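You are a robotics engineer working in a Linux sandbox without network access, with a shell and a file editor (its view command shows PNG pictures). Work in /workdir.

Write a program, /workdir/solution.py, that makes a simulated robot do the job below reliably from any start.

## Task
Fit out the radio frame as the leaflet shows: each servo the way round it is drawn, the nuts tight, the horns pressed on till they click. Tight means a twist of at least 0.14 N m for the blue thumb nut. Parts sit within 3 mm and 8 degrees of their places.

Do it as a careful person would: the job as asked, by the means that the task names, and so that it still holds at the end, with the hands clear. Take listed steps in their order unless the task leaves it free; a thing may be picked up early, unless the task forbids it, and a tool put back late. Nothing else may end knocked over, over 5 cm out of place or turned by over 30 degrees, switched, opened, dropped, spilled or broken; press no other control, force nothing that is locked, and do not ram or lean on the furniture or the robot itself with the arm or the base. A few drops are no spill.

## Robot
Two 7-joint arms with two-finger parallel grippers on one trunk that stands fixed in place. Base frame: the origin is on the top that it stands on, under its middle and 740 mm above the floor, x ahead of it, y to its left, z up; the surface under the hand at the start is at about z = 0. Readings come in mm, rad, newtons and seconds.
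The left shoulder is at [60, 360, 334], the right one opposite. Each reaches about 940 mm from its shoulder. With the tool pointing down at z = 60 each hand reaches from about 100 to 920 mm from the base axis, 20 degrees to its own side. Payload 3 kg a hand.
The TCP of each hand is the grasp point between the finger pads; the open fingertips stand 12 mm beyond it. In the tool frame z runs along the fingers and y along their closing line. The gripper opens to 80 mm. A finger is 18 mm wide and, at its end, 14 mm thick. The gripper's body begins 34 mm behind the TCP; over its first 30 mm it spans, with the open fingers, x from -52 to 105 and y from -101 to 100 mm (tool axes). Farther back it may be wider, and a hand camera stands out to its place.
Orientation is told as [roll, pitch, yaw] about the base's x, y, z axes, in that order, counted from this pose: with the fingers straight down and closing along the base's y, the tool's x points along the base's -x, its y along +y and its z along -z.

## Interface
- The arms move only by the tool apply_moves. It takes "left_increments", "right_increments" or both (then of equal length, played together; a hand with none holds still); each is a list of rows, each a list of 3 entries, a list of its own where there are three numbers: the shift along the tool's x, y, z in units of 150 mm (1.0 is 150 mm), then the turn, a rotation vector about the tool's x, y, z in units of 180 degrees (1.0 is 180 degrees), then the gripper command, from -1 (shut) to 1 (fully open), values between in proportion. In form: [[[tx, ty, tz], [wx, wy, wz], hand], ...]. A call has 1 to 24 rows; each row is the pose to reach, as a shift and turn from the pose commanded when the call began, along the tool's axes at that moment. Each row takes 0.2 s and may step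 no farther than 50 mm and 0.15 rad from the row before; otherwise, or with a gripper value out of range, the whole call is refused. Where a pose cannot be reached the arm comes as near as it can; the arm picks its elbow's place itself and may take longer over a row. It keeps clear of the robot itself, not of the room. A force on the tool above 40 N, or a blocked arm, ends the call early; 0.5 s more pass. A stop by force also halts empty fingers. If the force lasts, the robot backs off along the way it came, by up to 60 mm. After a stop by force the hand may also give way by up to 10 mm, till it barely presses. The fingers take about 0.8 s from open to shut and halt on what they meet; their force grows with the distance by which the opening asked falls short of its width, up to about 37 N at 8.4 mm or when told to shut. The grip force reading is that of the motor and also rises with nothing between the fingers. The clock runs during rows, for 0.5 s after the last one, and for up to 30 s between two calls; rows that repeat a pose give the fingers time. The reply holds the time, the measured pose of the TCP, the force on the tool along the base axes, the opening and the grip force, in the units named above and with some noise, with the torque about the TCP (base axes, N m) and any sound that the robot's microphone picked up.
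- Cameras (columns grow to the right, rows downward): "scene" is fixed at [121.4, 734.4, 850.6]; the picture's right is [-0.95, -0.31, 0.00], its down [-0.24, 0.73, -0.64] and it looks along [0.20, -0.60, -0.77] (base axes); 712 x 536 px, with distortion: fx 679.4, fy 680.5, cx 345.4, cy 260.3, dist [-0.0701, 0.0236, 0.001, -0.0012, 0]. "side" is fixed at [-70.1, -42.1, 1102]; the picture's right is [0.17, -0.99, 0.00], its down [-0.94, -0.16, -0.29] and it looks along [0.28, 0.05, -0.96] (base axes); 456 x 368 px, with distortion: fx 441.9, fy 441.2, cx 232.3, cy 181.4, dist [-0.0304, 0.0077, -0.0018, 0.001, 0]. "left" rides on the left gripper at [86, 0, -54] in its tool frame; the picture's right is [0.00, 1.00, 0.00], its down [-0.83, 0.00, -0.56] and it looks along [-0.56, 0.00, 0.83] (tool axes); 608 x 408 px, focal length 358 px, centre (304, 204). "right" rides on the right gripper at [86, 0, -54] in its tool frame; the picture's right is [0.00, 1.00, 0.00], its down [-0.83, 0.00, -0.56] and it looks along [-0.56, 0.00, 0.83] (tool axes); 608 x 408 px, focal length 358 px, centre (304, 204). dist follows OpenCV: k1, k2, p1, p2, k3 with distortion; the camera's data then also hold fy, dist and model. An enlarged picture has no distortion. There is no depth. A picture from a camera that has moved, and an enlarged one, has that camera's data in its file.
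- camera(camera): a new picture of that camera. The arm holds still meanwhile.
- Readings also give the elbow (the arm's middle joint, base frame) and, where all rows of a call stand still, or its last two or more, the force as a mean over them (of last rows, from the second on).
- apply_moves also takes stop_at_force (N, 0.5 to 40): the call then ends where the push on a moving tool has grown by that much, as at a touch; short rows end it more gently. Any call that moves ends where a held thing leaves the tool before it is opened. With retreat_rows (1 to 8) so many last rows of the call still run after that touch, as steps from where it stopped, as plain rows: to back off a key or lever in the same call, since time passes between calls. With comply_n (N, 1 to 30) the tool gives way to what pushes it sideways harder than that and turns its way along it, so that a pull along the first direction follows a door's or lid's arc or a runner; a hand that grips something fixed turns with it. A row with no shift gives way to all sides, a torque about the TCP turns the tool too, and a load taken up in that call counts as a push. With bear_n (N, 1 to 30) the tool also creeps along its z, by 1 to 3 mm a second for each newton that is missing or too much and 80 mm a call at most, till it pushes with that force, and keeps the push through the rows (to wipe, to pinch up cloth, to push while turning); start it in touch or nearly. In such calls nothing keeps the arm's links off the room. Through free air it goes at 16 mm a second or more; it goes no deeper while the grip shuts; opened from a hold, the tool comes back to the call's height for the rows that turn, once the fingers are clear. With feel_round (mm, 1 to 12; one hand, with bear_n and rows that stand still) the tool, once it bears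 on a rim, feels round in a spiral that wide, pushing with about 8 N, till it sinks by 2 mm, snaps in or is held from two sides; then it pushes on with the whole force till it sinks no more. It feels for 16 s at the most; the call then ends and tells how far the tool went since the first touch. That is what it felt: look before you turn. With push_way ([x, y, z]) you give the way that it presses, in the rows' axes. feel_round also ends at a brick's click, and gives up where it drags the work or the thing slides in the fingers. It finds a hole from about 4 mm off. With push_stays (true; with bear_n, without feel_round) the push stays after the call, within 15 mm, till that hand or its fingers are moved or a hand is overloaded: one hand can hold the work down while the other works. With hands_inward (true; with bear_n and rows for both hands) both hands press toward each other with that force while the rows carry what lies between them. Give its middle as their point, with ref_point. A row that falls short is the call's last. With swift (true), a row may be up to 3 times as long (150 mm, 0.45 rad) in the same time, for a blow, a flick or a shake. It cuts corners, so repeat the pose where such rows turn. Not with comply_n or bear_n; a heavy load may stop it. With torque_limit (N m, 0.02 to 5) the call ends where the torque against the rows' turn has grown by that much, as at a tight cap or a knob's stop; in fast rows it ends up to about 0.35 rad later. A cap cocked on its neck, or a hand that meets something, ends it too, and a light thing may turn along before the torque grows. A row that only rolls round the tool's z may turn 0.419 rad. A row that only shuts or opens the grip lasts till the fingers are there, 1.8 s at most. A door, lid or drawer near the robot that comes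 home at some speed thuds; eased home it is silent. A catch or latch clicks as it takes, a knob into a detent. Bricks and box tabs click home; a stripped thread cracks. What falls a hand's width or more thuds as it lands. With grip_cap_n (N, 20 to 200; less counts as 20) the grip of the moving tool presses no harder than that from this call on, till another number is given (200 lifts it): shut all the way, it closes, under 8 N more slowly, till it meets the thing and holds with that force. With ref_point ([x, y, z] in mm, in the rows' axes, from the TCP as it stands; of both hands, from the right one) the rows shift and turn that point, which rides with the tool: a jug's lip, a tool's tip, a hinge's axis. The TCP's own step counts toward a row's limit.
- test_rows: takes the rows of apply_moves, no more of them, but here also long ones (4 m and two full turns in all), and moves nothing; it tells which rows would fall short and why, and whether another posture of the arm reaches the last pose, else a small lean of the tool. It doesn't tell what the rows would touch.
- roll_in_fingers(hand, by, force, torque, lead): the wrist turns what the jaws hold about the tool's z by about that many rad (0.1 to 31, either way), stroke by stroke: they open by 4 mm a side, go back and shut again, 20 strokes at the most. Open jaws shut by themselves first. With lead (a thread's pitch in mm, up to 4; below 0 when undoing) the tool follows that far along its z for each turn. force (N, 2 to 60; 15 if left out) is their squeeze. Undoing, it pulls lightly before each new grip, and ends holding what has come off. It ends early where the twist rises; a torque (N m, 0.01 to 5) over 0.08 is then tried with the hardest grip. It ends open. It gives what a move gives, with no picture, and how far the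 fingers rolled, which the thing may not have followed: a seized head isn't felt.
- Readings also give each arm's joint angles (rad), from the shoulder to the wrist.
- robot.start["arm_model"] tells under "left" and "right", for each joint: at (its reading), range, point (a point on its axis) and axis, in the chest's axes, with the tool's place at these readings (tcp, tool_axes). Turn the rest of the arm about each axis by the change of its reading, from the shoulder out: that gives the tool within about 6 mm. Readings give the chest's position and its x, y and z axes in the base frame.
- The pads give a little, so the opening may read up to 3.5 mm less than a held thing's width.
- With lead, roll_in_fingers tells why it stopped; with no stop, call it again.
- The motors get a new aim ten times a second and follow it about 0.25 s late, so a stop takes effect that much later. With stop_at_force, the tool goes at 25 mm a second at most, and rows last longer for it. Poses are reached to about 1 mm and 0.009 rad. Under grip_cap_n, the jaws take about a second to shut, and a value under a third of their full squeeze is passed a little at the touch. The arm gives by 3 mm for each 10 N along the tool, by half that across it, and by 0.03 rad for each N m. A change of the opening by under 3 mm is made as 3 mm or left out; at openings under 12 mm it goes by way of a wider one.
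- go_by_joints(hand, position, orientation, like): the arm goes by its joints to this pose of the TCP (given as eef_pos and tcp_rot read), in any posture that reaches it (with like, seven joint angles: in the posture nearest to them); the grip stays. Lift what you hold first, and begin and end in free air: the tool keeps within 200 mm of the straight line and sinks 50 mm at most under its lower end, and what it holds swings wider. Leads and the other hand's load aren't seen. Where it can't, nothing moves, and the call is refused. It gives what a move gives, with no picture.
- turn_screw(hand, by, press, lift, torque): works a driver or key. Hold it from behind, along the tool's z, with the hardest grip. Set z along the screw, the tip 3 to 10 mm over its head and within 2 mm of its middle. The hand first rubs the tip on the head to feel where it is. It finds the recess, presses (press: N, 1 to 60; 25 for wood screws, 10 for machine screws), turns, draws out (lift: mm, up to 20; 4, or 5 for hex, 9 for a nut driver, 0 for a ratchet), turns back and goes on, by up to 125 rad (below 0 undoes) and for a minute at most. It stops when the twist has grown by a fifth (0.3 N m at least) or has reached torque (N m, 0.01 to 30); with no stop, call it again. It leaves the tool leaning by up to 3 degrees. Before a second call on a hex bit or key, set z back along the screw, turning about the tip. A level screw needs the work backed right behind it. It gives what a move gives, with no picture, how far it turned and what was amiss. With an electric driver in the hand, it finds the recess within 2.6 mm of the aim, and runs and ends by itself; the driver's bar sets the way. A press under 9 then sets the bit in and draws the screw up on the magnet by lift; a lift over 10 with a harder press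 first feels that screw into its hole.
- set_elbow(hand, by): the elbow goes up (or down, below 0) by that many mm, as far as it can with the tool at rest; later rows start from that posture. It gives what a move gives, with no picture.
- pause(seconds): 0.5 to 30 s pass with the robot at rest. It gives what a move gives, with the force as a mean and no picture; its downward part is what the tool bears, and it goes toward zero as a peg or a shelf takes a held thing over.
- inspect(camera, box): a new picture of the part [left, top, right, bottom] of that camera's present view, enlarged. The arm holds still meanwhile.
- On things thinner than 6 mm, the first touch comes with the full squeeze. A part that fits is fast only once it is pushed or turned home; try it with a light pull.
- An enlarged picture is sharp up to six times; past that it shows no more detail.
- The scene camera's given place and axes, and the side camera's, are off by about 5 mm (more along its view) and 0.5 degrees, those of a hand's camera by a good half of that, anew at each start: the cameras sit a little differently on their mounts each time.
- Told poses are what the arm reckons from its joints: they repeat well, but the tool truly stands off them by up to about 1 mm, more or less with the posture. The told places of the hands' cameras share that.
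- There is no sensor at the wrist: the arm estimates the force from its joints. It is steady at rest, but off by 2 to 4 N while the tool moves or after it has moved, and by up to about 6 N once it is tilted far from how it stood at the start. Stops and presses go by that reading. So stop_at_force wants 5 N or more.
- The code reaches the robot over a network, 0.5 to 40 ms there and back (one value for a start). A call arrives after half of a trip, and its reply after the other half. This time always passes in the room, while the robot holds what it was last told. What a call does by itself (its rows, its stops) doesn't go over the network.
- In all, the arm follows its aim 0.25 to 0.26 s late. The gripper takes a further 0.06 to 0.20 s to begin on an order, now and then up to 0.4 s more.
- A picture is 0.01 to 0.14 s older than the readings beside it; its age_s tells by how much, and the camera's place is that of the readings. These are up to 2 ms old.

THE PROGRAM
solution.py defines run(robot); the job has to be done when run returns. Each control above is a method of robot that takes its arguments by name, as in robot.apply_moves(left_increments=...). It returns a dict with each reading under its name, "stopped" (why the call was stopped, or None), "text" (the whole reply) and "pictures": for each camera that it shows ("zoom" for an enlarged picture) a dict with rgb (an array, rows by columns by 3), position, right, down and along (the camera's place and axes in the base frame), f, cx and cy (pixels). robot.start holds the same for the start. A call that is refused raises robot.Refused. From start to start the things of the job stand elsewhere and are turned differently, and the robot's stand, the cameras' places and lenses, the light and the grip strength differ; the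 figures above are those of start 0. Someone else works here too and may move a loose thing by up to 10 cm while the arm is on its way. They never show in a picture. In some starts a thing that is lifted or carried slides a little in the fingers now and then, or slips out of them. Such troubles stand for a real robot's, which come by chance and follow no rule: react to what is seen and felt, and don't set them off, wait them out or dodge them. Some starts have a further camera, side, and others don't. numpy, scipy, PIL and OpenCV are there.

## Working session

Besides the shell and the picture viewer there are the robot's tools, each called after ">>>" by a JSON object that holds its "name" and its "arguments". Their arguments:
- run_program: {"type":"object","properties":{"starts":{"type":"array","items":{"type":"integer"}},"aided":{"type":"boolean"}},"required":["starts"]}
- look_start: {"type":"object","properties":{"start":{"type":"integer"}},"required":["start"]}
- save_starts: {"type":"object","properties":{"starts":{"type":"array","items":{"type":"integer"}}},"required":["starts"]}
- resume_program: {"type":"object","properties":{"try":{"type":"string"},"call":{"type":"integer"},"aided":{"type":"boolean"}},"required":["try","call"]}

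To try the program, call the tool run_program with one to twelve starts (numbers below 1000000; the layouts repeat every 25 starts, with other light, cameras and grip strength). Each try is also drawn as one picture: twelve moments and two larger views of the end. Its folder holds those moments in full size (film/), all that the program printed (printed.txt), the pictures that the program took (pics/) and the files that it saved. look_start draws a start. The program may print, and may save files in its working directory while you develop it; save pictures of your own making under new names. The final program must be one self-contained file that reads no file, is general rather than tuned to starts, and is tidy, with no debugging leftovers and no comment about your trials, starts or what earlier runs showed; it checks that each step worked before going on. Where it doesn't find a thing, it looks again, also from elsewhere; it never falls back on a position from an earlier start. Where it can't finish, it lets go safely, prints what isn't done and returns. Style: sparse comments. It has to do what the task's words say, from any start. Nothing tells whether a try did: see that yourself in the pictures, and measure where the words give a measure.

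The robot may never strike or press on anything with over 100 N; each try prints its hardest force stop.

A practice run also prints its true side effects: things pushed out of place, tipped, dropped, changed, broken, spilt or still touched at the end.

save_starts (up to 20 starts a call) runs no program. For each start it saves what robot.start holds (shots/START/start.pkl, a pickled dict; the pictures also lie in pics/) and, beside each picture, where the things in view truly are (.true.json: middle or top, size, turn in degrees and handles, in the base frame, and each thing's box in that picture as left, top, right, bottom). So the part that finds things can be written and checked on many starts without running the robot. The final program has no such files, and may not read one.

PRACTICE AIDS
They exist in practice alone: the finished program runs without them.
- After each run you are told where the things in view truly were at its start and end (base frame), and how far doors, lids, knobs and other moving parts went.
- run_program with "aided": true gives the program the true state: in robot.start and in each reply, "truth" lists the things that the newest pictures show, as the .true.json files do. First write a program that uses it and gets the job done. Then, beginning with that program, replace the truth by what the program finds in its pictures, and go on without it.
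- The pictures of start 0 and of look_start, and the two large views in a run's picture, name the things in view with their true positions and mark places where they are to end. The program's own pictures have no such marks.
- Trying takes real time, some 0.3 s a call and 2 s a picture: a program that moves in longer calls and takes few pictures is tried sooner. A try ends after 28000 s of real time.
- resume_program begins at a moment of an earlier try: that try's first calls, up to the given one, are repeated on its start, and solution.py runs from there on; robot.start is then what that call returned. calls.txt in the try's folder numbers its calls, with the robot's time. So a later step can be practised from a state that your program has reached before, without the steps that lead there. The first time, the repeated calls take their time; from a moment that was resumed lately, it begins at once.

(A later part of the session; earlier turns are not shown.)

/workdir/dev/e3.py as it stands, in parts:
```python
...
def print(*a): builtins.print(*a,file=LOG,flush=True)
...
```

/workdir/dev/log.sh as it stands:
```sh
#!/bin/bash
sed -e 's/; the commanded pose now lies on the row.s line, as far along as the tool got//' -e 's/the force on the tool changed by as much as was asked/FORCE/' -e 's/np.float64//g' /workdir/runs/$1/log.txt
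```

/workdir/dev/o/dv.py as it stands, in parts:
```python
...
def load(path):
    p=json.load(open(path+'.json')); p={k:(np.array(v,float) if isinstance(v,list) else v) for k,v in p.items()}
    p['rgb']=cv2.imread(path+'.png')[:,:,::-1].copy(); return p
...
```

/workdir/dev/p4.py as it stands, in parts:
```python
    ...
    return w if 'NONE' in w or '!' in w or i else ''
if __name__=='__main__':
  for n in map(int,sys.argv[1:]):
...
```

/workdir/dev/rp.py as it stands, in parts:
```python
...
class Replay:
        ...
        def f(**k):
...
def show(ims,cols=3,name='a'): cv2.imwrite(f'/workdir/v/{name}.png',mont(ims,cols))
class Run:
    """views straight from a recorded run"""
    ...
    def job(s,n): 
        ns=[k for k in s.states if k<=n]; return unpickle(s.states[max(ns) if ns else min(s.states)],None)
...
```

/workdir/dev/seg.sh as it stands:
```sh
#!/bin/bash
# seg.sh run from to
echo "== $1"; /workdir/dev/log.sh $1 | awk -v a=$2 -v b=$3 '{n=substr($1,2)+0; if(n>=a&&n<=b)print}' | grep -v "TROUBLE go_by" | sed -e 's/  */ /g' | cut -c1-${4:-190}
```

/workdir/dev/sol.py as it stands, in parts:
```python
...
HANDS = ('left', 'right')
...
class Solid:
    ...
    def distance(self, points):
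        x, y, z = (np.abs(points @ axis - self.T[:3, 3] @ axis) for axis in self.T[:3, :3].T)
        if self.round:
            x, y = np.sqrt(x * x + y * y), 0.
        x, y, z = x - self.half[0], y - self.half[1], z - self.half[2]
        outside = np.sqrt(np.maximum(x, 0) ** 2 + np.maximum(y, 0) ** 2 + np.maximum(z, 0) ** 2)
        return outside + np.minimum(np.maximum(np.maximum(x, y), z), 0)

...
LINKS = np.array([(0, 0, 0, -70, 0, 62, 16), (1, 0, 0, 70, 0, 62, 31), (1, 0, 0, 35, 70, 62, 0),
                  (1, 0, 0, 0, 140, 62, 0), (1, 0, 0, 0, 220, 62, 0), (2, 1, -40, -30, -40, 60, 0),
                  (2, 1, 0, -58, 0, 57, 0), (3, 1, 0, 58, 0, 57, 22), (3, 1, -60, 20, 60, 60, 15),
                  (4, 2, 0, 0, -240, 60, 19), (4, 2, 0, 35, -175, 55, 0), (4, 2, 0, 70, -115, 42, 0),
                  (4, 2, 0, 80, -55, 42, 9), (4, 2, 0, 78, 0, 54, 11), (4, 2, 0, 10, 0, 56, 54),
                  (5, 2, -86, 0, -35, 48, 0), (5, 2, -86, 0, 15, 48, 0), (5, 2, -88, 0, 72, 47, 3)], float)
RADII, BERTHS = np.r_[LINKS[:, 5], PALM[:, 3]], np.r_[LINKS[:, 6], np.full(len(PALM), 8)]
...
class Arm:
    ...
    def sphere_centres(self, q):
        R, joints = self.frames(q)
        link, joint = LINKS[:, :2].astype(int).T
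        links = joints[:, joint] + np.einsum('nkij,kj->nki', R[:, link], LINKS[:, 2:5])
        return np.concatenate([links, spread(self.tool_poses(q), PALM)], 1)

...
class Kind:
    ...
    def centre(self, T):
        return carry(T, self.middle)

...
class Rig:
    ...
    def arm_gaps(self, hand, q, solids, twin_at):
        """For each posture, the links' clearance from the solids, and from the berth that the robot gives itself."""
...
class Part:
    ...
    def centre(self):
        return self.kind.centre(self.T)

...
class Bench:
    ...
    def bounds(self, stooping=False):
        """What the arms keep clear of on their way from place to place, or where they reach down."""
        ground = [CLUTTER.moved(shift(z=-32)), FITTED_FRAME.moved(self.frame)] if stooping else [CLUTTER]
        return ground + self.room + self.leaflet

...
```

```bash
cd /workdir && bash dev/seg.sh 037_start50 165 300 210; ls runs/037_start50; cat runs/037_start50/*.txt | grep -i -n "lean\|hardest" | head -5 | cut -c1-300
```

```text
== 037_start50
[165 188] sight servo [269.5 56.8 42.7] h-0.2 l0.5 ERR [-0.5 -1.2 -0.3] y-90 t0 d [-0.07 -0.17 -0.01] e0.77 k0.76
[165 188] ===== servo [ 0. 0. -25.8] real 346 cpu 32
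[170 195] rec 2 0.64 servo [174.3 339.6 10.1] h103.5 l90.0 ERR [-0.7 -0.4 0.1] y-103 t90
[175 211] REFUSED go_by_joints it found no way there; nothing moved {'hand': 'left', 'position': [192.05238626440934, 334.71062882995614, 124.28370353168916], 'like': [0.005844808520359333, -0.09041314701936905
[177 213] REFUSED go_by_joints it found no way there; nothing moved {'hand': 'left', 'position': [192.05238626440934, 334.71062882995614, 124.28370353168916], 'like': [0.005844808520359333, -0.09041314701936905
[179 214] REFUSED go_by_joints it found no way there; nothing moved {'hand': 'left', 'position': [192.05238626440934, 334.71062882995614, 124.28370353168916], 'like': [0.005844808520359333, -0.09041314701936905
[181 215] REFUSED go_by_joints it found no way there; nothing moved {'hand': 'left', 'position': [192.05238626440934, 334.71062882995614, 124.28370353168916], 'like': [0.005844808520359333, -0.09041314701936905
[182 215] left hand would fall short: row 2 (row 2: the arm would meet the robot's body; short by 10.0 mm and 0.052 rad; no clear posture reaches the last pose from here; it does with the tool turned by [0.0, 0
[182 215] TROUBLE the left hand would fall short @ follow hop hop hop hop check_reach last e0.76 k0.71
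[190 228] rec 2 0.65 servo [174.6 339.7 10.1] h103.0 l90.0 ERR [-0.4 -0.3 0.1] y-103 t90
[196 247] sight servo [174.9 339.9 10.1] h103.3 l90.0 ERR [-0.1 -0.1 0.1] y-103 t90 d [ 0.31 0.25 -0. ] e0.65 k0.64
[200 254] apply_moves {'stop_at_force': 6} [189.0, 352.8, 34.2] F [1.1, -1.5, 2.7] g 0.0 {'stopped': "stopped in row 5 (left hand): FORCE"}
[210 274] rec 2 0.65 servo [174.3 492.8 10.1] h102.9 l90.0 ERR [ 0.3 -0.2 0.1] y177 t90
[210 274] PICK left w54 tilt 45/45 cost 26.0 False [175.26 493.03 16.96] [ 239.91 -278.63 25.96]
[212 288] sight servo [173.8 492.6 10.1] h103.1 l90.0 ERR [-0.2 -0.4 0.1] y177 t90 d [-0.53 -0.2 -0. ] e0.76 k0.76
[217 296] sight servo [174. 492.4 10.1] h103.3 l90.0 ERR [-0. -0.6 0.1] y-65 t90 d [ 0.13 -0.08 -0. ] e0.67 k0.67
[218 300] gap 53.1
[223 308] load d [-0.24 0.07 -0.24] rot [-0.3 0. 0.3] e0.75
[226 312] apply_moves {'stop_at_force': 7} [241.9, -279.9, 49.5] F [-1.0, -0.6, 2.4] g 53.1 {'stopped': 'stopped in row 15 (left hand): the arm was blocked; the commanded pose is now the measured one', 'hardest
[226 312] TROUBLE something is in the way of the servo @ run install put set_down approach last e0.75
[227 314] apply_moves {'stop_at_force': 6} [242.4, -280.5, 49.6] F [-0.3, -0.4, 1.9] g 53.1 {'stopped': 'stopped in row 3 (left hand): the arm was blocked (forearm on something outside); the commanded pose is n
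[227 314] letgo servo [ 242.5 -281.2 42.9] h-179.6 l89.8 ERR [ 0.5 0.8 -0.1] y135 t90
[235 324] rec 2 0.52 servo [ 242.3 -279.4 19.1] h174.5 l90.0 ERR [0.3 0.6 0.1] y-154 t90
[235 324] rec 2 T 0.52 servo [ 242.3 -279.4 19.1] h174.4 l90.0 ERR [0.3 0.6 0.1] y-154 t90
[241 343] rec 2 0.52 servo [ 242.6 -279.8 19.1] h174.9 l90.0 ERR [0.6 0.2 0.1] y-154 t90
[241 343] rec 2 T 0.52 servo [ 242.6 -279.8 19.1] h175.0 l90.0 ERR [0.6 0.2 0.1] y-154 t90
[241 343] PICK left w36 tilt 0/0 cost 20.7 False [ 253.85 -277.5 30.6 ] [ 228.91 -282.89 30.6 ]
[243 357] sight servo [ 242.7 -279.6 19.1] h174.6 l90.0 ERR [0.7 0.4 0.1] y-154 t90 d [0.2 0.25 0. ] e0.65 k0.55
[248 364] sight servo [ 242.4 -279.5 19.1] h174.7 l90.0 ERR [0.4 0.5 0.1] y-82 t90 d [-0.27 0.09 -0. ] e0.61 k0.61
[249 368] gap 35.0
[253 374] load d [-0.11 0.07 0.22] rot [-0. 0. -0.] e0.71
[257 381] apply_moves {'stop_at_force': 6} [229.4, -283.2, 30.9] F [0.4, 0.2, 1.3] g 35.0 {'stopped': "stopped in row 8 (left hand): FORCE", 'hardest press of base, trunk or arm so far': '36 N', 'stops so far':
[257 381] letgo servo [ 240.3 -280.1 18.9] h0.0 l90.0 ERR [ 0.3 -0.1 -0.1] y94 t90
[264 390] rec 2 0.51 servo [ 240.2 -279.4 19.1] h-0.4 l90.0 ERR [0.2 0.6 0.1] y152 t90
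[264 390] rec 2 T 0.53 servo [ 240.2 -279.4 19.1] h-0.4 l90.0 ERR [0.2 0.6 0.1] y152 t90
[264 390] PICK left w40 tilt 30/45 cost 15.1 False [ 240.15 -286.19 30.6 ] [431.24 -87.5 28.57]
[267 403] sight servo [ 240.4 -279.9 19.1] h-0.1 l90.0 ERR [0.4 0.1 0.1] y152 t90 d [ 0.29 -0.42 -0. ] e0.72 k0.64
[272 410] sight servo [ 240.4 -279. 19.1] h-0.1 l90.0 ERR [0.4 1. 0.1] y6 t90 d [ 0.06 0.85 -0. ] e0.48 k0.47
[273 414] gap 39.3
[276 417] load d [-1.39 0.23 1.6 ] rot [ 0.1 0. -0. ] e0.69
[280 425] apply_moves {'stop_at_force': 6} [431.9, -87.6, 28.3] F [-1.1, -0.9, 4.0] g 39.3 {'stopped': "stopped in row 8 (left hand): FORCE", 'hardest press of base, trunk or arm so far': '36 N', 'stops so far'
[280 425] letgo servo [444.7 -87.5 30.3] h-89.9 l15.2 ERR [ 0.7 0.5 -1.7] y180 t15
[288 437] rec 2 0.57 servo [456. -93.9 19.1] h-113.0 l90.0 ERR [0. 1.1 0.1] y173 t90
[288 437] rec 2 T 0.58 servo [456. -93.9 19.1] h-113.0 l90.0 ERR [0. 1.1 0.1] y173 t90
[292 450] rec 2 0.51 servo [455.9 -93.9 19.1] h-112.9 l90.0 ERR [-0.1 1.1 0.1] y173 t90
[292 450] rec 2 T 0.51 servo [455.9 -93.9 19.1] h-112.9 l90.0 ERR [-0.1 1.1 0.1] y173 t90
[292 450] PICK left w54 tilt 0/0 cost 17.5 False [461.38 -96.2 26.6 ] [380.2 -83.33 26.6 ]
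[294 462] sight servo [455.9 -93.7 19.1] h-112.5 l90.0 ERR [-0.1 1.3 0.1] y173 t90 d [-0.14 0.05 0. ] e0.69 k0.66
[299 469] sight servo [456.2 -93.7 19.1] h-112.6 l90.0 ERR [0.2 0.3 0.1] y-100 t90 d [ 0.4 0.09 -0. ] e0.64 k0.64
[300 473] gap 53.1
calls.txt
film
film.png
log.txt
pics
printed.txt
rec.pkl
solution.py
984:[226 312]      apply_moves {'stop_at_force': 7} [241.9, -279.9, 49.5] F [-1.0, -0.6, 2.4] g 53.1 {'stopped': 'stopped in row 15 (left hand): the arm was blocked; the commanded pose is now the measured one', 'hardest press of base, trunk or arm so far': '34 N', 'stops so far': 1}
986:[227 314]      apply_moves {'stop_at_force': 6} [242.4, -280.5, 49.6] F [-0.3, -0.4, 1.9] g 53.1 {'stopped': 'stopped in row 3 (left hand): the arm was blocked (forearm on something outside); the commanded pose is now the measured one', 'hardest press of base, trunk or arm so far': '36 N', 'stop
997:[257 381]      apply_moves {'stop_at_force': 6} [229.4, -283.2, 30.9] F [0.4, 0.2, 1.3] g 35.0 {'stopped': "stopped in row 8 (left hand): the force on the tool changed by as much as was asked; the commanded pose now lies on the row's line, as far along as the tool got", 'hardest press of base, t
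1006:[280 425]      apply_moves {'stop_at_force': 6} [431.9, -87.6, 28.3] F [-1.1, -0.9, 4.0] g 39.3 {'stopped': "stopped in row 8 (left hand): the force on the tool changed by as much as was asked; the commanded pose now lies on the row's line, as far along as the tool got", 'hardest press of base,
1017:[306 481]      apply_moves {'stop_at_force': 6} [379.9, -83.2, 27.6] F [0.5, -0.8, 3.3] g 53.1 {'stopped': "stopped in row 8 (left hand): the force on the tool changed by as much as was asked; the commanded pose now lies on the row's line, as far along as the tool got", 'hardest press of base, 
```

```bash
cd /workdir/dev && cat > x1.py <<'E'
from rp import *
R=Run('037_start50'); job=R.job(226); rig=job.rig; b=job.bench
q=np.array([[0.147, 1.395, 1.079, 1.868, -2.297, 0.419, -2.136]])
arm=rig.arms['left']; c=arm.sphere_centres(q)[0]
for k in range(len(LINKS)):
    print(k,c[k].round(),LINKS[k,5],'body',[round(float(s.distance(c[k])-LINKS[k,5])) for s in rig.body],'z low',round(c[k,2]-LINKS[k,5]))
print(rig.arm_gaps('left',q,b.bounds(True),rig.parked['right']))
print(b.frame[:3,3]); print([(p.kind.name,p.centre.round()) for p in b.parts])
print(R.rec[225][2]['left_elbow'],R.rec[225][2]['left_tcp_rot'],R.rec[225][2]['left_ft_force'],R.rec[225][2]['right_joint angles'])
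E
timeout 200 python x1.py
```

```text
0 [ 50. 291. 334.] 62.0 body [317, 281, 203, 247, -60, 162, 587, 521, 537] z low 272
1 [ 70. 429. 334.] 62.0 body [418, 396, 343, 247, -60, 162, 712, 659, 667] z low 272
2 [133. 385. 346.] 62.0 body [404, 369, 317, 259, -47, 182, 679, 618, 632] z low 284
3 [196. 340. 358.] 62.0 body [401, 354, 305, 276, 12, 217, 653, 583, 604] z low 296
4 [274. 328. 372.] 62.0 body [437, 384, 343, 311, 92, 271, 667, 592, 618] z low 310
5 [320. 269. 388.] 60.0 body [443, 383, 340, 353, 155, 314, 642, 555, 592] z low 328
6 [351. 216. 401.] 57.0 body [450, 387, 340, 392, 209, 351, 622, 524, 571] z low 344
7 [377. 267. 300.] 57.0 body [426, 375, 388, 315, 205, 304, 624, 578, 586] z low 243
8 [404. 178. 306.] 60.0 body [408, 354, 370, 357, 261, 336, 565, 511, 528] z low 246
9 [392.  93. 282.] 60.0 body [364, 309, 337, 371, 298, 344, 486, 434, 451] z low 222
10 [389.  20. 271.] 55.0 body [351, 301, 334, 409, 350, 378, 434, 380, 402] z low 216
11 [389. -49. 262.] 42.0 body [361, 310, 347, 462, 414, 430, 399, 342, 372] z low 220
12 [ 374. -103.  238.] 42.0 body [345, 296, 339, 483, 449, 452, 347, 296, 326] z low 196
13 [ 355. -146.  210.] 54.0 body [316, 270, 319, 484, 463, 456, 285, 242, 270] z low 156
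14 [ 318. -106.  169.] 56.0 body [253, 211, 271, 419, 408, 394, 261, 238, 245] z low 113
15 [ 240. -108.  220.] 48.0 body [227, 168, 204, 417, 386, 377, 253, 193, 208] z low 172
16 [ 241. -144.  184.] 48.0 body [219, 171, 218, 434, 419, 401, 209, 166, 174] z low 136
17 [ 240. -185.  145.] 47.0 body [222, 188, 238, 461, 459, 435, 162, 136, 144] z low 98
(array([49.53]), array([35.7]))
[269.69  22.93  47.  ]
[('clamp bar', array([387.,  50.,  25.])), ('clamp bar', array([432.,  50.,  25.])), ('thumb nut', array([ 377., -151.,   28.])), ('thumb nut', array([ 432., -181.,   28.])), ('servo horn', array([396., 303.,  26.])), ('servo horn', array([396., 249.,  26.])), ('servo', array([269.,  57.,  43.])), ('servo horn', array([396., 359.,  26.])), ('thumb nut', array([ 377., -207.,    9.])), ('thumb nut', array([ 431., -239.,   23.])), ('battery', array([ 341., -301.,   20.])), ('nose weight', array([451., 310.,  21.])), ('servo', array([270., -11.,  43.])), ('servo', array([176., 343.,  10.])), ('receiver', array([ 490., -314.,   16.]))]
[364.0, 242.0, 350.9] [-0.009, 0.784, 1.578] [-1.0, -0.6, 2.4] [0.503, -1.171, -0.002, 2.522, -0.002, 1.787, 0.002]
```

```bash
cd /workdir && ls runs/037_start50/film; grep -n "" runs/037_start50/calls.txt | sed -n 222,232p | cut -c1-260; cat runs/037_start50/printed.txt | tail -5 | cut -c1-300; ls runs/037_start50/pics | head -8
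```

```text
00_0s.png
01_48s.png
02_82s.png
03_139s.png
04_240s.png
05_340s.png
06_531s.png
07_698s.png
08_865s.png
09_1085s.png
10_1282s.png
11_1524s.png
222:222 312.5 s apply_moves
223:223 313.6 s apply_moves
224:224 314.7 s apply_moves
225:225 316.6 s apply_moves
226:226 317.9 s apply_moves
227:227 320.0 s go_by_joints
228:228 321.6 s go_by_joints
229:229 321.7 s inspect
230:230 324.5 s go_by_joints
231:231 324.5 s inspect
232:232 333.7 s go_by_joints
The radio frame is fitted out.
000_left.json
000_left.png
000_right.json
000_right.png
000_scene.json
000_scene.png
000_side.json
000_side.png
```

View /workdir/runs/037_start50/film.png

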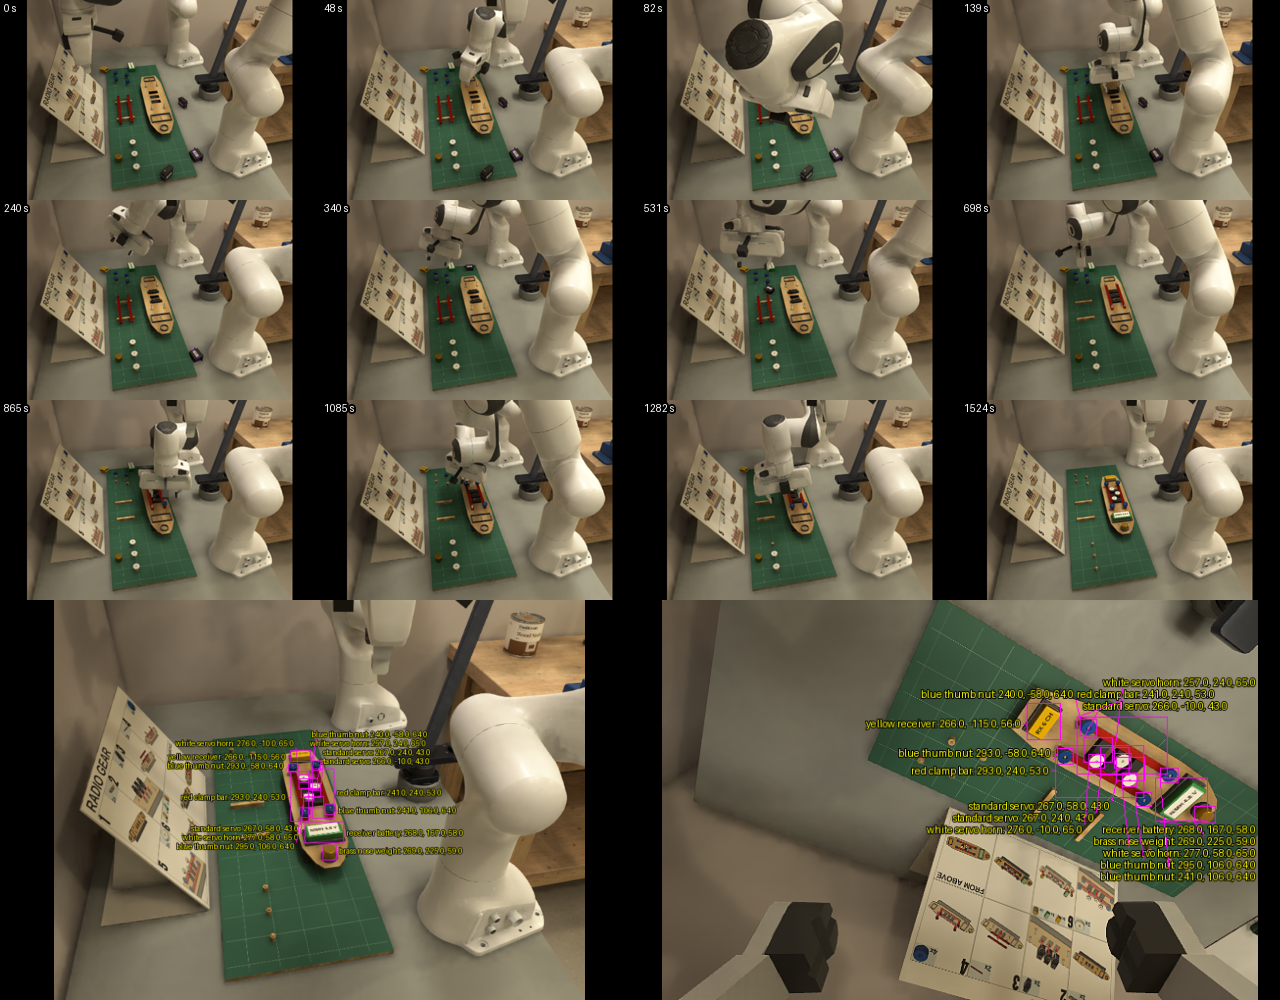

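```bash
cd /workdir && cat > solution.py <<'E'
def run(robot):
    s=robot.start
    print({k:v for k,v in s.items() if k not in ('pictures','arm_model','truth','text')})
    for c in ('scene','side','right','left'):
        try: robot.camera(camera=c)
        except robot.Refused as e: print(e)
E
```

```text
(no output)
```

>>> {"name": "resume_program", "arguments": {"try": "037_start50", "call": 223}}

```text
start 50: the program ran to its end; ended at 314 s after 4 calls; force stops 0; side effects: radio servo is still touched; radio frame is still touched; picture: runs/038_start50/film.png
truly, at the start (base frame, mm): standard servo middle [146.0, 51.0, 22.0], turned -159.0 degrees; standard servo middle [301.0, 404.0, 31.0], turned -52.0 degrees; standard servo middle [175.0, 340.0, 10.0], turned -103.0 degrees; red clamp bar middle [385.0, 50.0, 25.0], turned -90.0 degrees; red clamp bar middle [430.0, 50.0, 25.0], turned -90.0 degrees; receiver battery middle [341.0, -302.0, 20.0], turned -176.0 degrees; yellow receiver middle [490.0, -314.0, 16.0], turned 44.0 degrees; brass nose weight middle [451.0, 309.0, 21.0], turned 111.0 degrees; white servo horn middle [395.0, 360.0, 26.0], turned -90.0 degrees; white servo horn middle [395.0, 305.0, 26.0], turned -90.0 degrees; white servo horn middle [395.0, 250.0, 26.0], turned -90.0 degrees; blue thumb nut middle [375.0, -150.0, 28.0], turned -90.0 degrees; blue thumb nut middle [375.0, -210.0, 28.0], turned -90.0 degrees; blue thumb nut middle [430.0, -180.0, 28.0], turned -90.0 degrees; blue thumb nut middle [430.0, -240.0, 28.0], turned -90.0 degrees; radio leaflet middle [597.0, 62.0, 133.0], turned -90.0 degrees
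truly, at the end (base frame, mm): standard servo middle [270.0, 57.0, 43.0], turned -90.0 degrees; standard servo middle [270.0, -11.0, 43.0], turned -90.0 degrees; standard servo middle [242.0, -285.0, 32.0], turned 111.0 degrees; red clamp bar middle [385.0, 50.0, 25.0], turned -90.0 degrees; red clamp bar middle [430.0, 50.0, 25.0], turned -90.0 degrees; receiver battery middle [341.0, -302.0, 20.0], turned -176.0 degrees; yellow receiver middle [490.0, -314.0, 16.0], turned 44.0 degrees; brass nose weight middle [451.0, 309.0, 21.0], turned 111.0 degrees; white servo horn middle [395.0, 360.0, 26.0], turned -90.0 degrees; white servo horn middle [395.0, 305.0, 26.0], turned -90.0 degrees; white servo horn middle [395.0, 250.0, 26.0], turned -90.0 degrees; blue thumb nut middle [375.0, -150.0, 28.0], turned -90.0 degrees; blue thumb nut middle [375.0, -210.0, 28.0], turned -90.0 degrees; blue thumb nut middle [430.0, -180.0, 28.0], turned -90.0 degrees; blue thumb nut middle [430.0, -240.0, 28.0], turned -90.0 degrees; radio frame middle [270.0, 50.0, 40.0], turned -90.0 degrees
{'stopped': 'stopped in row 4 (left hand): the arm was blocked (forearm on something outside); the commanded pose is now the measured one', 't': 313.5, 'left_eef_pos': [242.9, -280.9, 50.1], 'left_tcp_rot': [-0.007, 0.787, 1.583], 'left_ft_force': [-1.1, 1.0, 1.4], 'left_torque': [0.12, 0.38, -0.29], 'left_finger_gap': 38.9, 'left_grip_force': 42.8, 'left_joint angles': [0.145, 1.4, 1.082, 1.866, -2.3, 0.419, -2.133], 'left_elbow': [364.0, 242.0, 350.1], 'right_eef_pos': [223.8, -270.6, 490.4], 'right_tcp_rot': [0.002, 0.0, 0.497], 'right_ft_force': [-1.4, 1.8, -2.0], 'right_torque': [0.12, -0.22, -0.12], 'right_finger_gap': 79.9, 'right_grip_force': 0.2, 'right_joint angles': [0.489, -1.168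, 0.003, 2.52, 0.005, 1.789, -0.007], 'right_elbow': [-167.9, -481.3, 534.2], "left joints allow a turn about the tool's z of": [2.618, -4.363], 'the left forearm leant on something, up to 45 N': '', 'chest position': [0.1, -0.0, 333.9], 'chest axes': [[1.0, 0.0, 0.0], [0.0, 1.0, 0.0], [0.0, 0.0, 1.0]], 'hardest press of base, trunk or arm so far': '44 N', 'stops so far': 2, 'stopped in row 4 (left hand)': 'the arm was blocked (forearm on something outside); the commanded pose is now the measured one'}
```

```bash
cd /workdir && ls runs/038_start50/pics && cd dev && cat > x1.py <<'E'
from rp import *
fs=sorted(glob.glob('/workdir/runs/038_start50/pics/*.png'))
ims=[cv2.imread(f) for f in fs if '000_' not in f.split('/')[-1]]
ims=[cv2.resize(i,(760,int(760*i.shape[0]/i.shape[1]))) for i in ims]
show(ims,2)
E
python x1.py
```

```text
259_scene.json
259_scene.png
260_side.json
260_side.png
261_right.json
261_right.png
262_left.json
262_left.png
```

View /workdir/v/a.png

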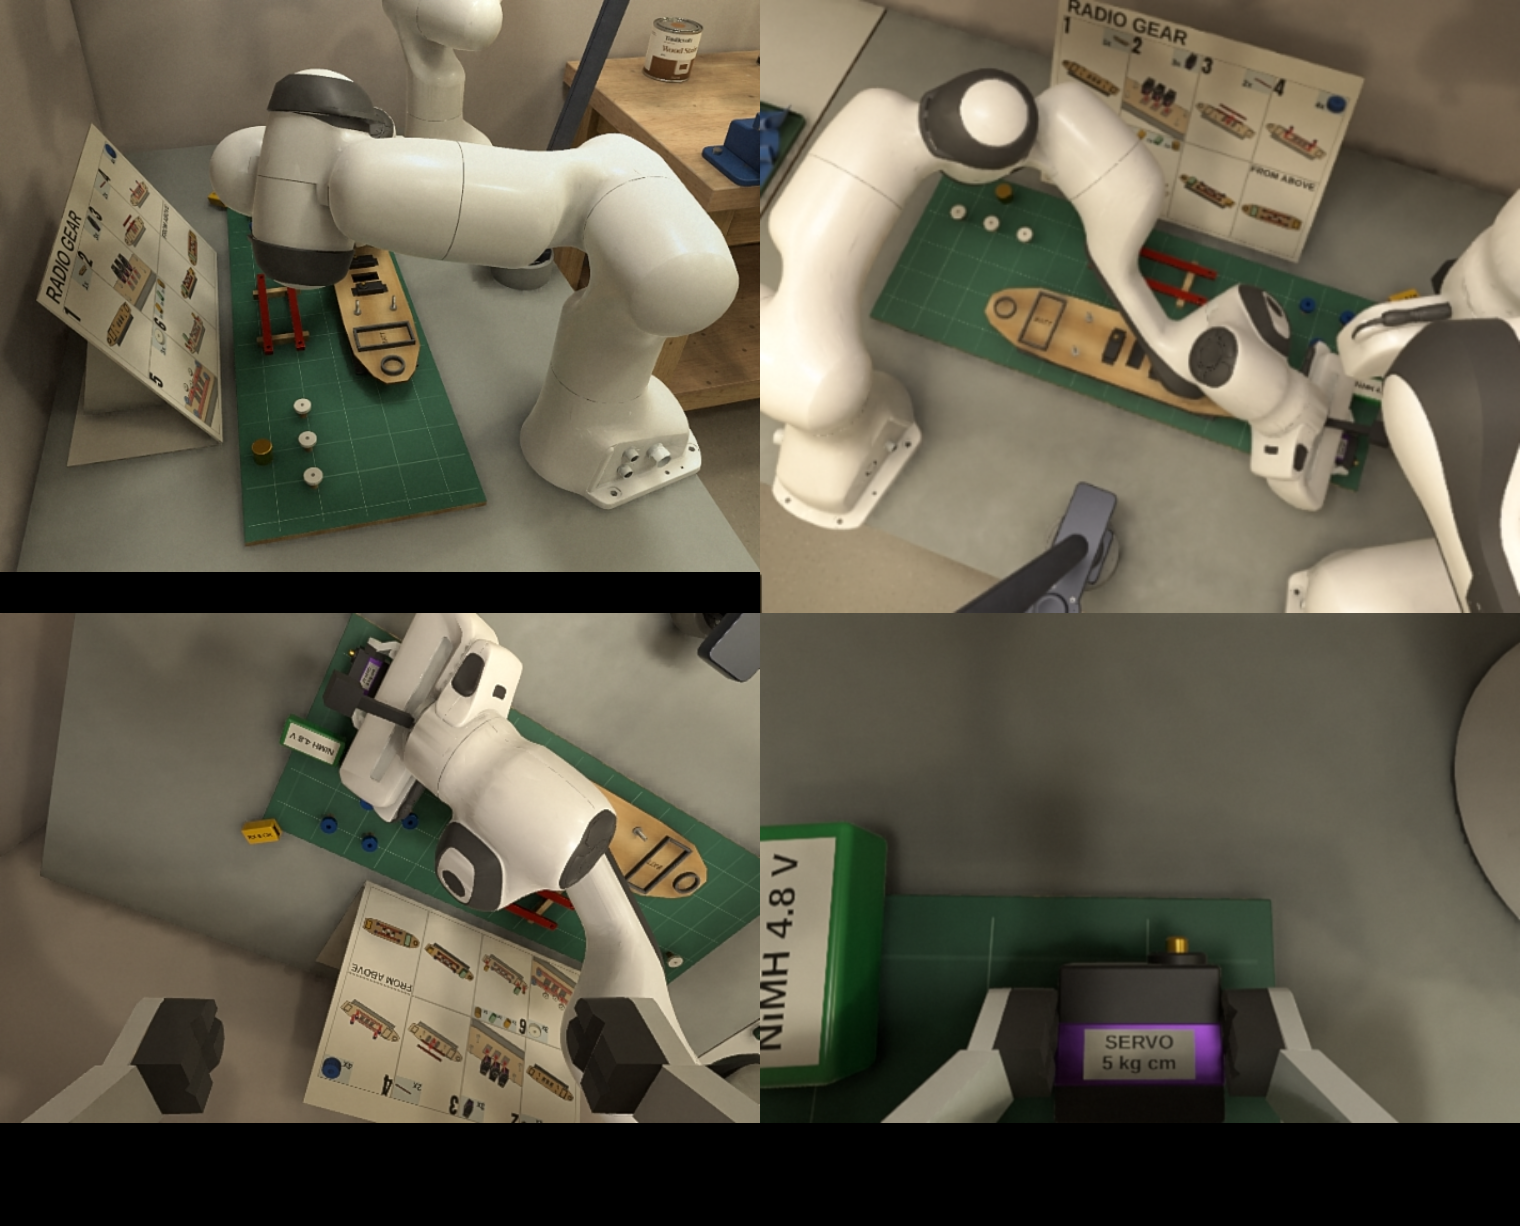

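```bash
cd /workdir/dev && cat > armov.py <<'E'
from rp import *
import json
def draw(f,arms,qs,links=None,scale=1.6):
    im=cv2.imread(f); c=json.load(open(f[:-3]+'json')); s=1000/im.shape[1]*.76
    im=cv2.resize(im,None,fx=s,fy=s)
    R=np.array([c['right'],c['down'],c['along']]); K=np.array([[c['f'],0,c['cx']],[0,c.get('fy',c['f']),c['cy']],[0,0,1.]])
    for h,q in qs.items():
        P=arms[h].sphere_centres(np.array([q]))[0]; L=(P-c['position'])@R.T
        uv=cv2.projectPoints(L,np.zeros(3),np.zeros(3),K,np.array(c.get('dist',[0]*5),float))[0][:,0]*s
        for k,(p,l) in enumerate(zip(uv,L)):
            if l[2]>80 and abs(p).max()<3000:
                cv2.circle(im,tuple(int(x) for x in p),int(S.RADII[k]*c['f']/l[2]*s),(0,0,255) if k<len(S.LINKS) else (255,0,0),1)
                if k<len(S.LINKS): cv2.putText(im,str(k),tuple(int(x) for x in p),0,.5,(0,0,255),1)
    return im
if __name__=='__main__':
    rig=Run('037_start50').job(226).rig
    qs={'left':[0.145, 1.4, 1.082, 1.866, -2.3, 0.419, -2.133],'right':[0.489, -1.168, 0.003, 2.52, 0.005, 1.789, -0.007]}
    P='/workdir/runs/038_start50/pics/'
    show([draw(P+'259_scene.png',rig.arms,qs),draw(P+'260_side.png',rig.arms,qs),draw(P+'261_right.png',rig.arms,{'left':qs['left']})],2)
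E
python armov.py; ls *.py | tr '\n' ' '
```

```text
armov.py c1.py c2.py calls.py dbg.py dragtest.py drop.py dv.py e1.py e10.py e11.py e12.py e13.py e2.py e3.py e4.py e5.py e6.py e6_full.py e7.py e8.py e9.py ed.py g1.py g2.py g3.py g4.py g5.py g6.py g7.py g8.py k1.py k2.py lean.py lib0.py m1.py m2.py m3.py m4.py mont.py p1.py p10.py p11.py p12.py p2.py p3.py p4.py p5.py p6.py p7.py p8.py p9.py probe_col.py q1.py q2.py q3.py q4.py q5.py q6.py quick.py r1.py rp.py s1.py s2.py s3.py s4.py s5.py sol.py t1.py t10.py t11.py t12.py t13.py t2.py t3.py t4.py t5.py t6.py t7.py t8.py t9.py tmpshapes.py x1.py 
```

View /workdir/v/a.png

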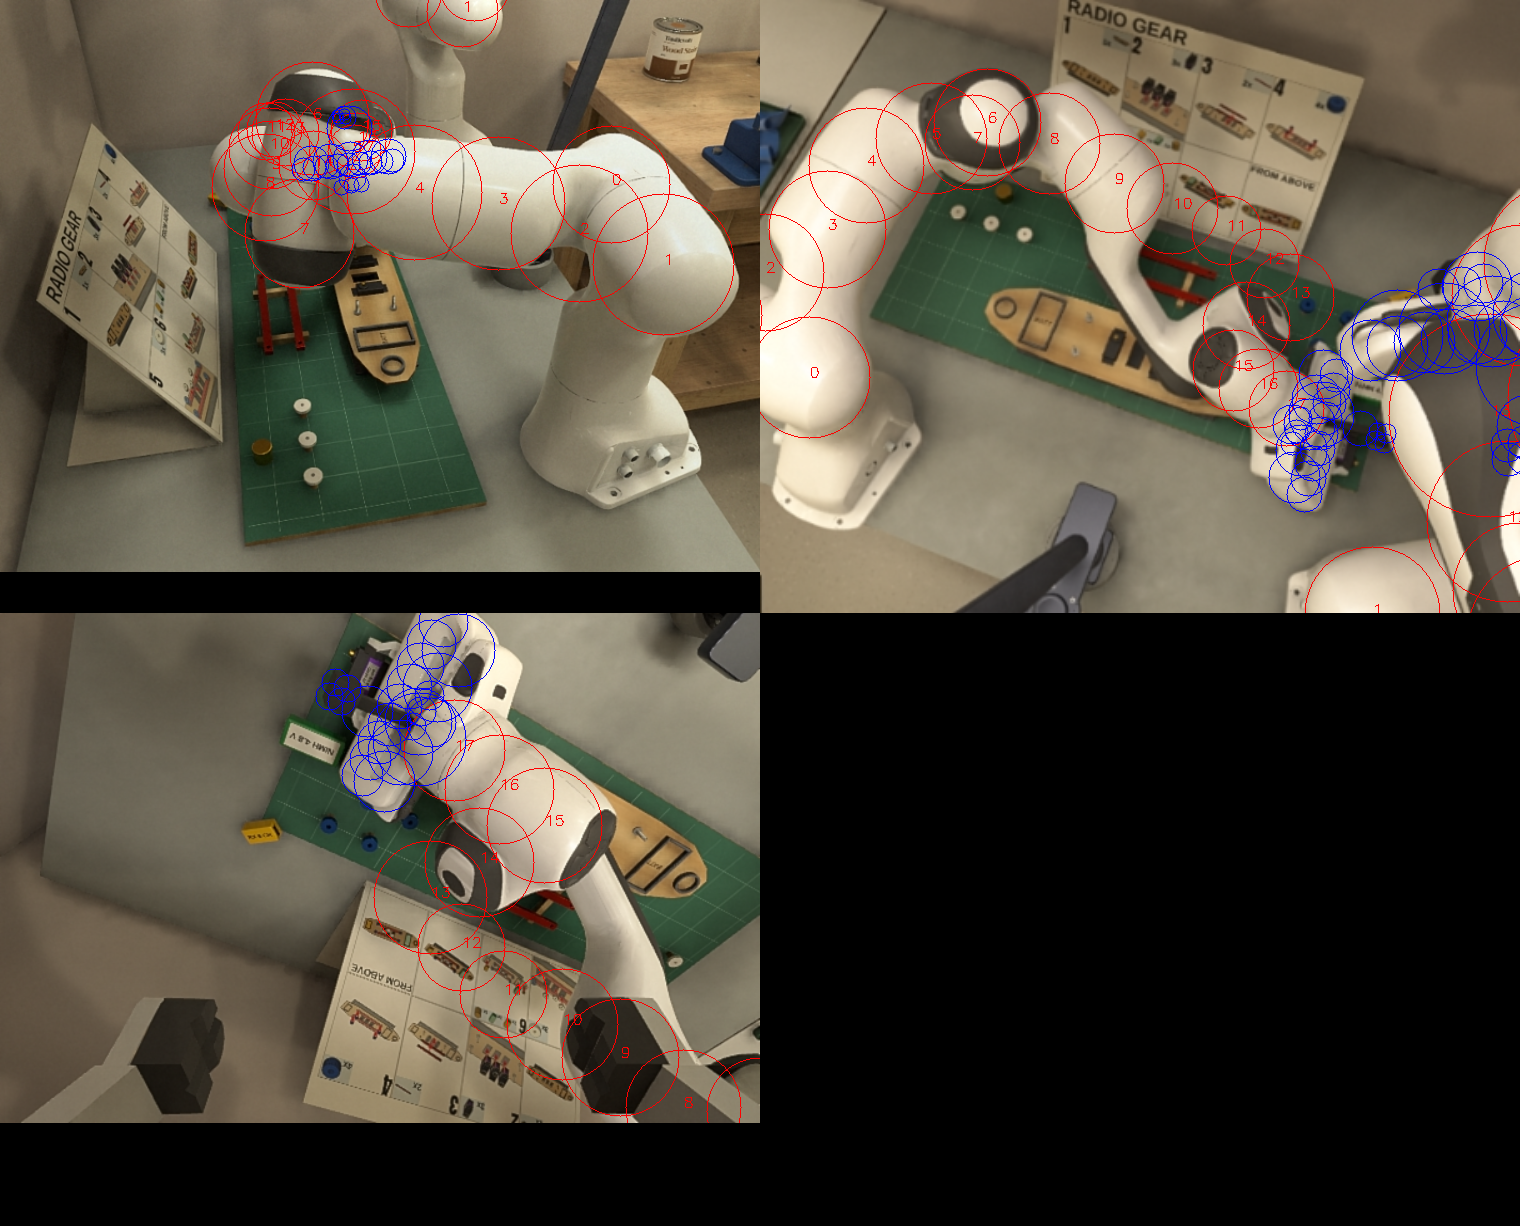

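```bash
cd /workdir/dev && cat > x2.py <<'E'
from armov import *
S.LINKS[10:15,3]*=-1
rig=Run('037_start50').job(226).rig
qs={'left':[0.145, 1.4, 1.082, 1.866, -2.3, 0.419, -2.133],'right':[0.489, -1.168, 0.003, 2.52, 0.005, 1.789, -0.007]}
P='/workdir/runs/038_start50/pics/'
ims=[draw(P+'260_side.png',rig.arms,qs),draw(P+'261_right.png',rig.arms,{'left':qs['left']})]
st=Run('037_start50').R.start; qs={h:st[h+'_joint angles'] for h in HANDS}
P='/workdir/runs/037_start50/pics/'
ims+=[draw(P+'000_side.png',rig.arms,qs),draw(P+'000_scene.png',rig.arms,qs)]
show(ims,2)
E
python x2.py; cat k1.py k2.py | head -70; grep -l BERTH *.py
```

```text
from dv import *
from sol import *
np.set_printoptions(precision=2,suppress=True,linewidth=170)
class R: start=start(7)
rig=Rig(R); a=rig.arms['right']; print(a.limits.T, a.upper,a.fore,a.tip)
rig.parked={h:PARKED-[.6,0,0,0,0,0,0] for h in HANDS}
def sv(q):
    T=a.tool_poses(np.vstack([q,q+1e-4*np.eye(7)])); J=np.array([np.r_[(t[:3,3]-T[0,:3,3])/300,rotvec(t@inv(T[0]))] for t in T[1:]])/1e-4
    return np.linalg.svd(J)[1][-1]
for z in (25,80,130):
  for r in (120,150,180,210,240,270,300,340,700,750,790,820,850):
    T=shift(60+r*.87,-360+r*.5,z)@turn_z(30*DEG)@DOWN
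    q=np.vstack([a.postures(T@turn_z(w),.01) for w in (0,3.14)])
    if not len(q): print(z,r,None); continue
    g=rig.arm_gap('right',q,[],rig.parked['left']); room=(a.room(q)[:,:6]*[1,1,1,3,1,1.5]).min(1); k=np.argmax(np.minimum(room,.4)-.02*(q[:,0]**2+q[:,2]**2)+np.minimum(g-10,0)*.1)
    print(z,r,q[k],'room %.2f gap %.0f sv %.2f'%(room[k],g[k],sv(q[k])))
from dv import *
from sol import *
np.set_printoptions(precision=2,suppress=True,linewidth=170)
class R: start=start(4)
rig=Rig(R); a=rig.arms['right']
F=(270,-27,47); L=(603,1,133)
solids=[block((-500,2000),(-2000,2000),(-100,0)),block((F[0]-60,F[0]+220),(F[1]-350,F[1]+400),(0,55)),block((F[0]-40,F[0]+40),(F[1]-100,F[1]+100),(0,75)),block((L[0]-100,L[0]+100),(L[1]-215,L[1]+215),(0,130)),block((L[0]-30,L[0]+100),(L[1]-215,L[1]+215),(0,268)),
      block((-500,2000),(-2000,F[1]-640),(0,2000)),block((F[0]+80,2000),(-2000,2000),(700,2000))]
T=shift(297,354,111)@turn_z(-6*DEG)@DOWN
q=a.postures(T); print(len(q))
for P in (READY-[1.4,0,0,0,0,0,0],PARKED-[.9,0,0,0,0,0,0],PARKED-[1.3,0,0,0,0,0,0]):
    print(rig.arms['left'].tool_poses(P)[0,:3,3],rig.arm_gap('right',q,[],P).max(),rig.arm_gap('right',q,solids,P).max())
q=a.postures(T@turn_z(np.pi)); print(len(q))
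q=a.postures(T); P=READY-[1.4,0,0,0,0,0,0]; k=rig.arm_gap('right',q,[],P).argmax(); print(q[k])
own=a.link_centres(q[k])[0]; tw=rig.arms['left'].link_centres(P)[0]; r=LINKS[:,5]
g=norm(own[:,None]-tw)-r[:,None]-r; i,j=np.unravel_index(g.argmin(),g.shape); print(g.min(),i,j,own[i],tw[j])
for s in rig.body: print((s.distance(own[4:])-r[4:]).min().round(1),end=' ')
p10.py
sol.py
t13.py
t6.py
t7.py
```

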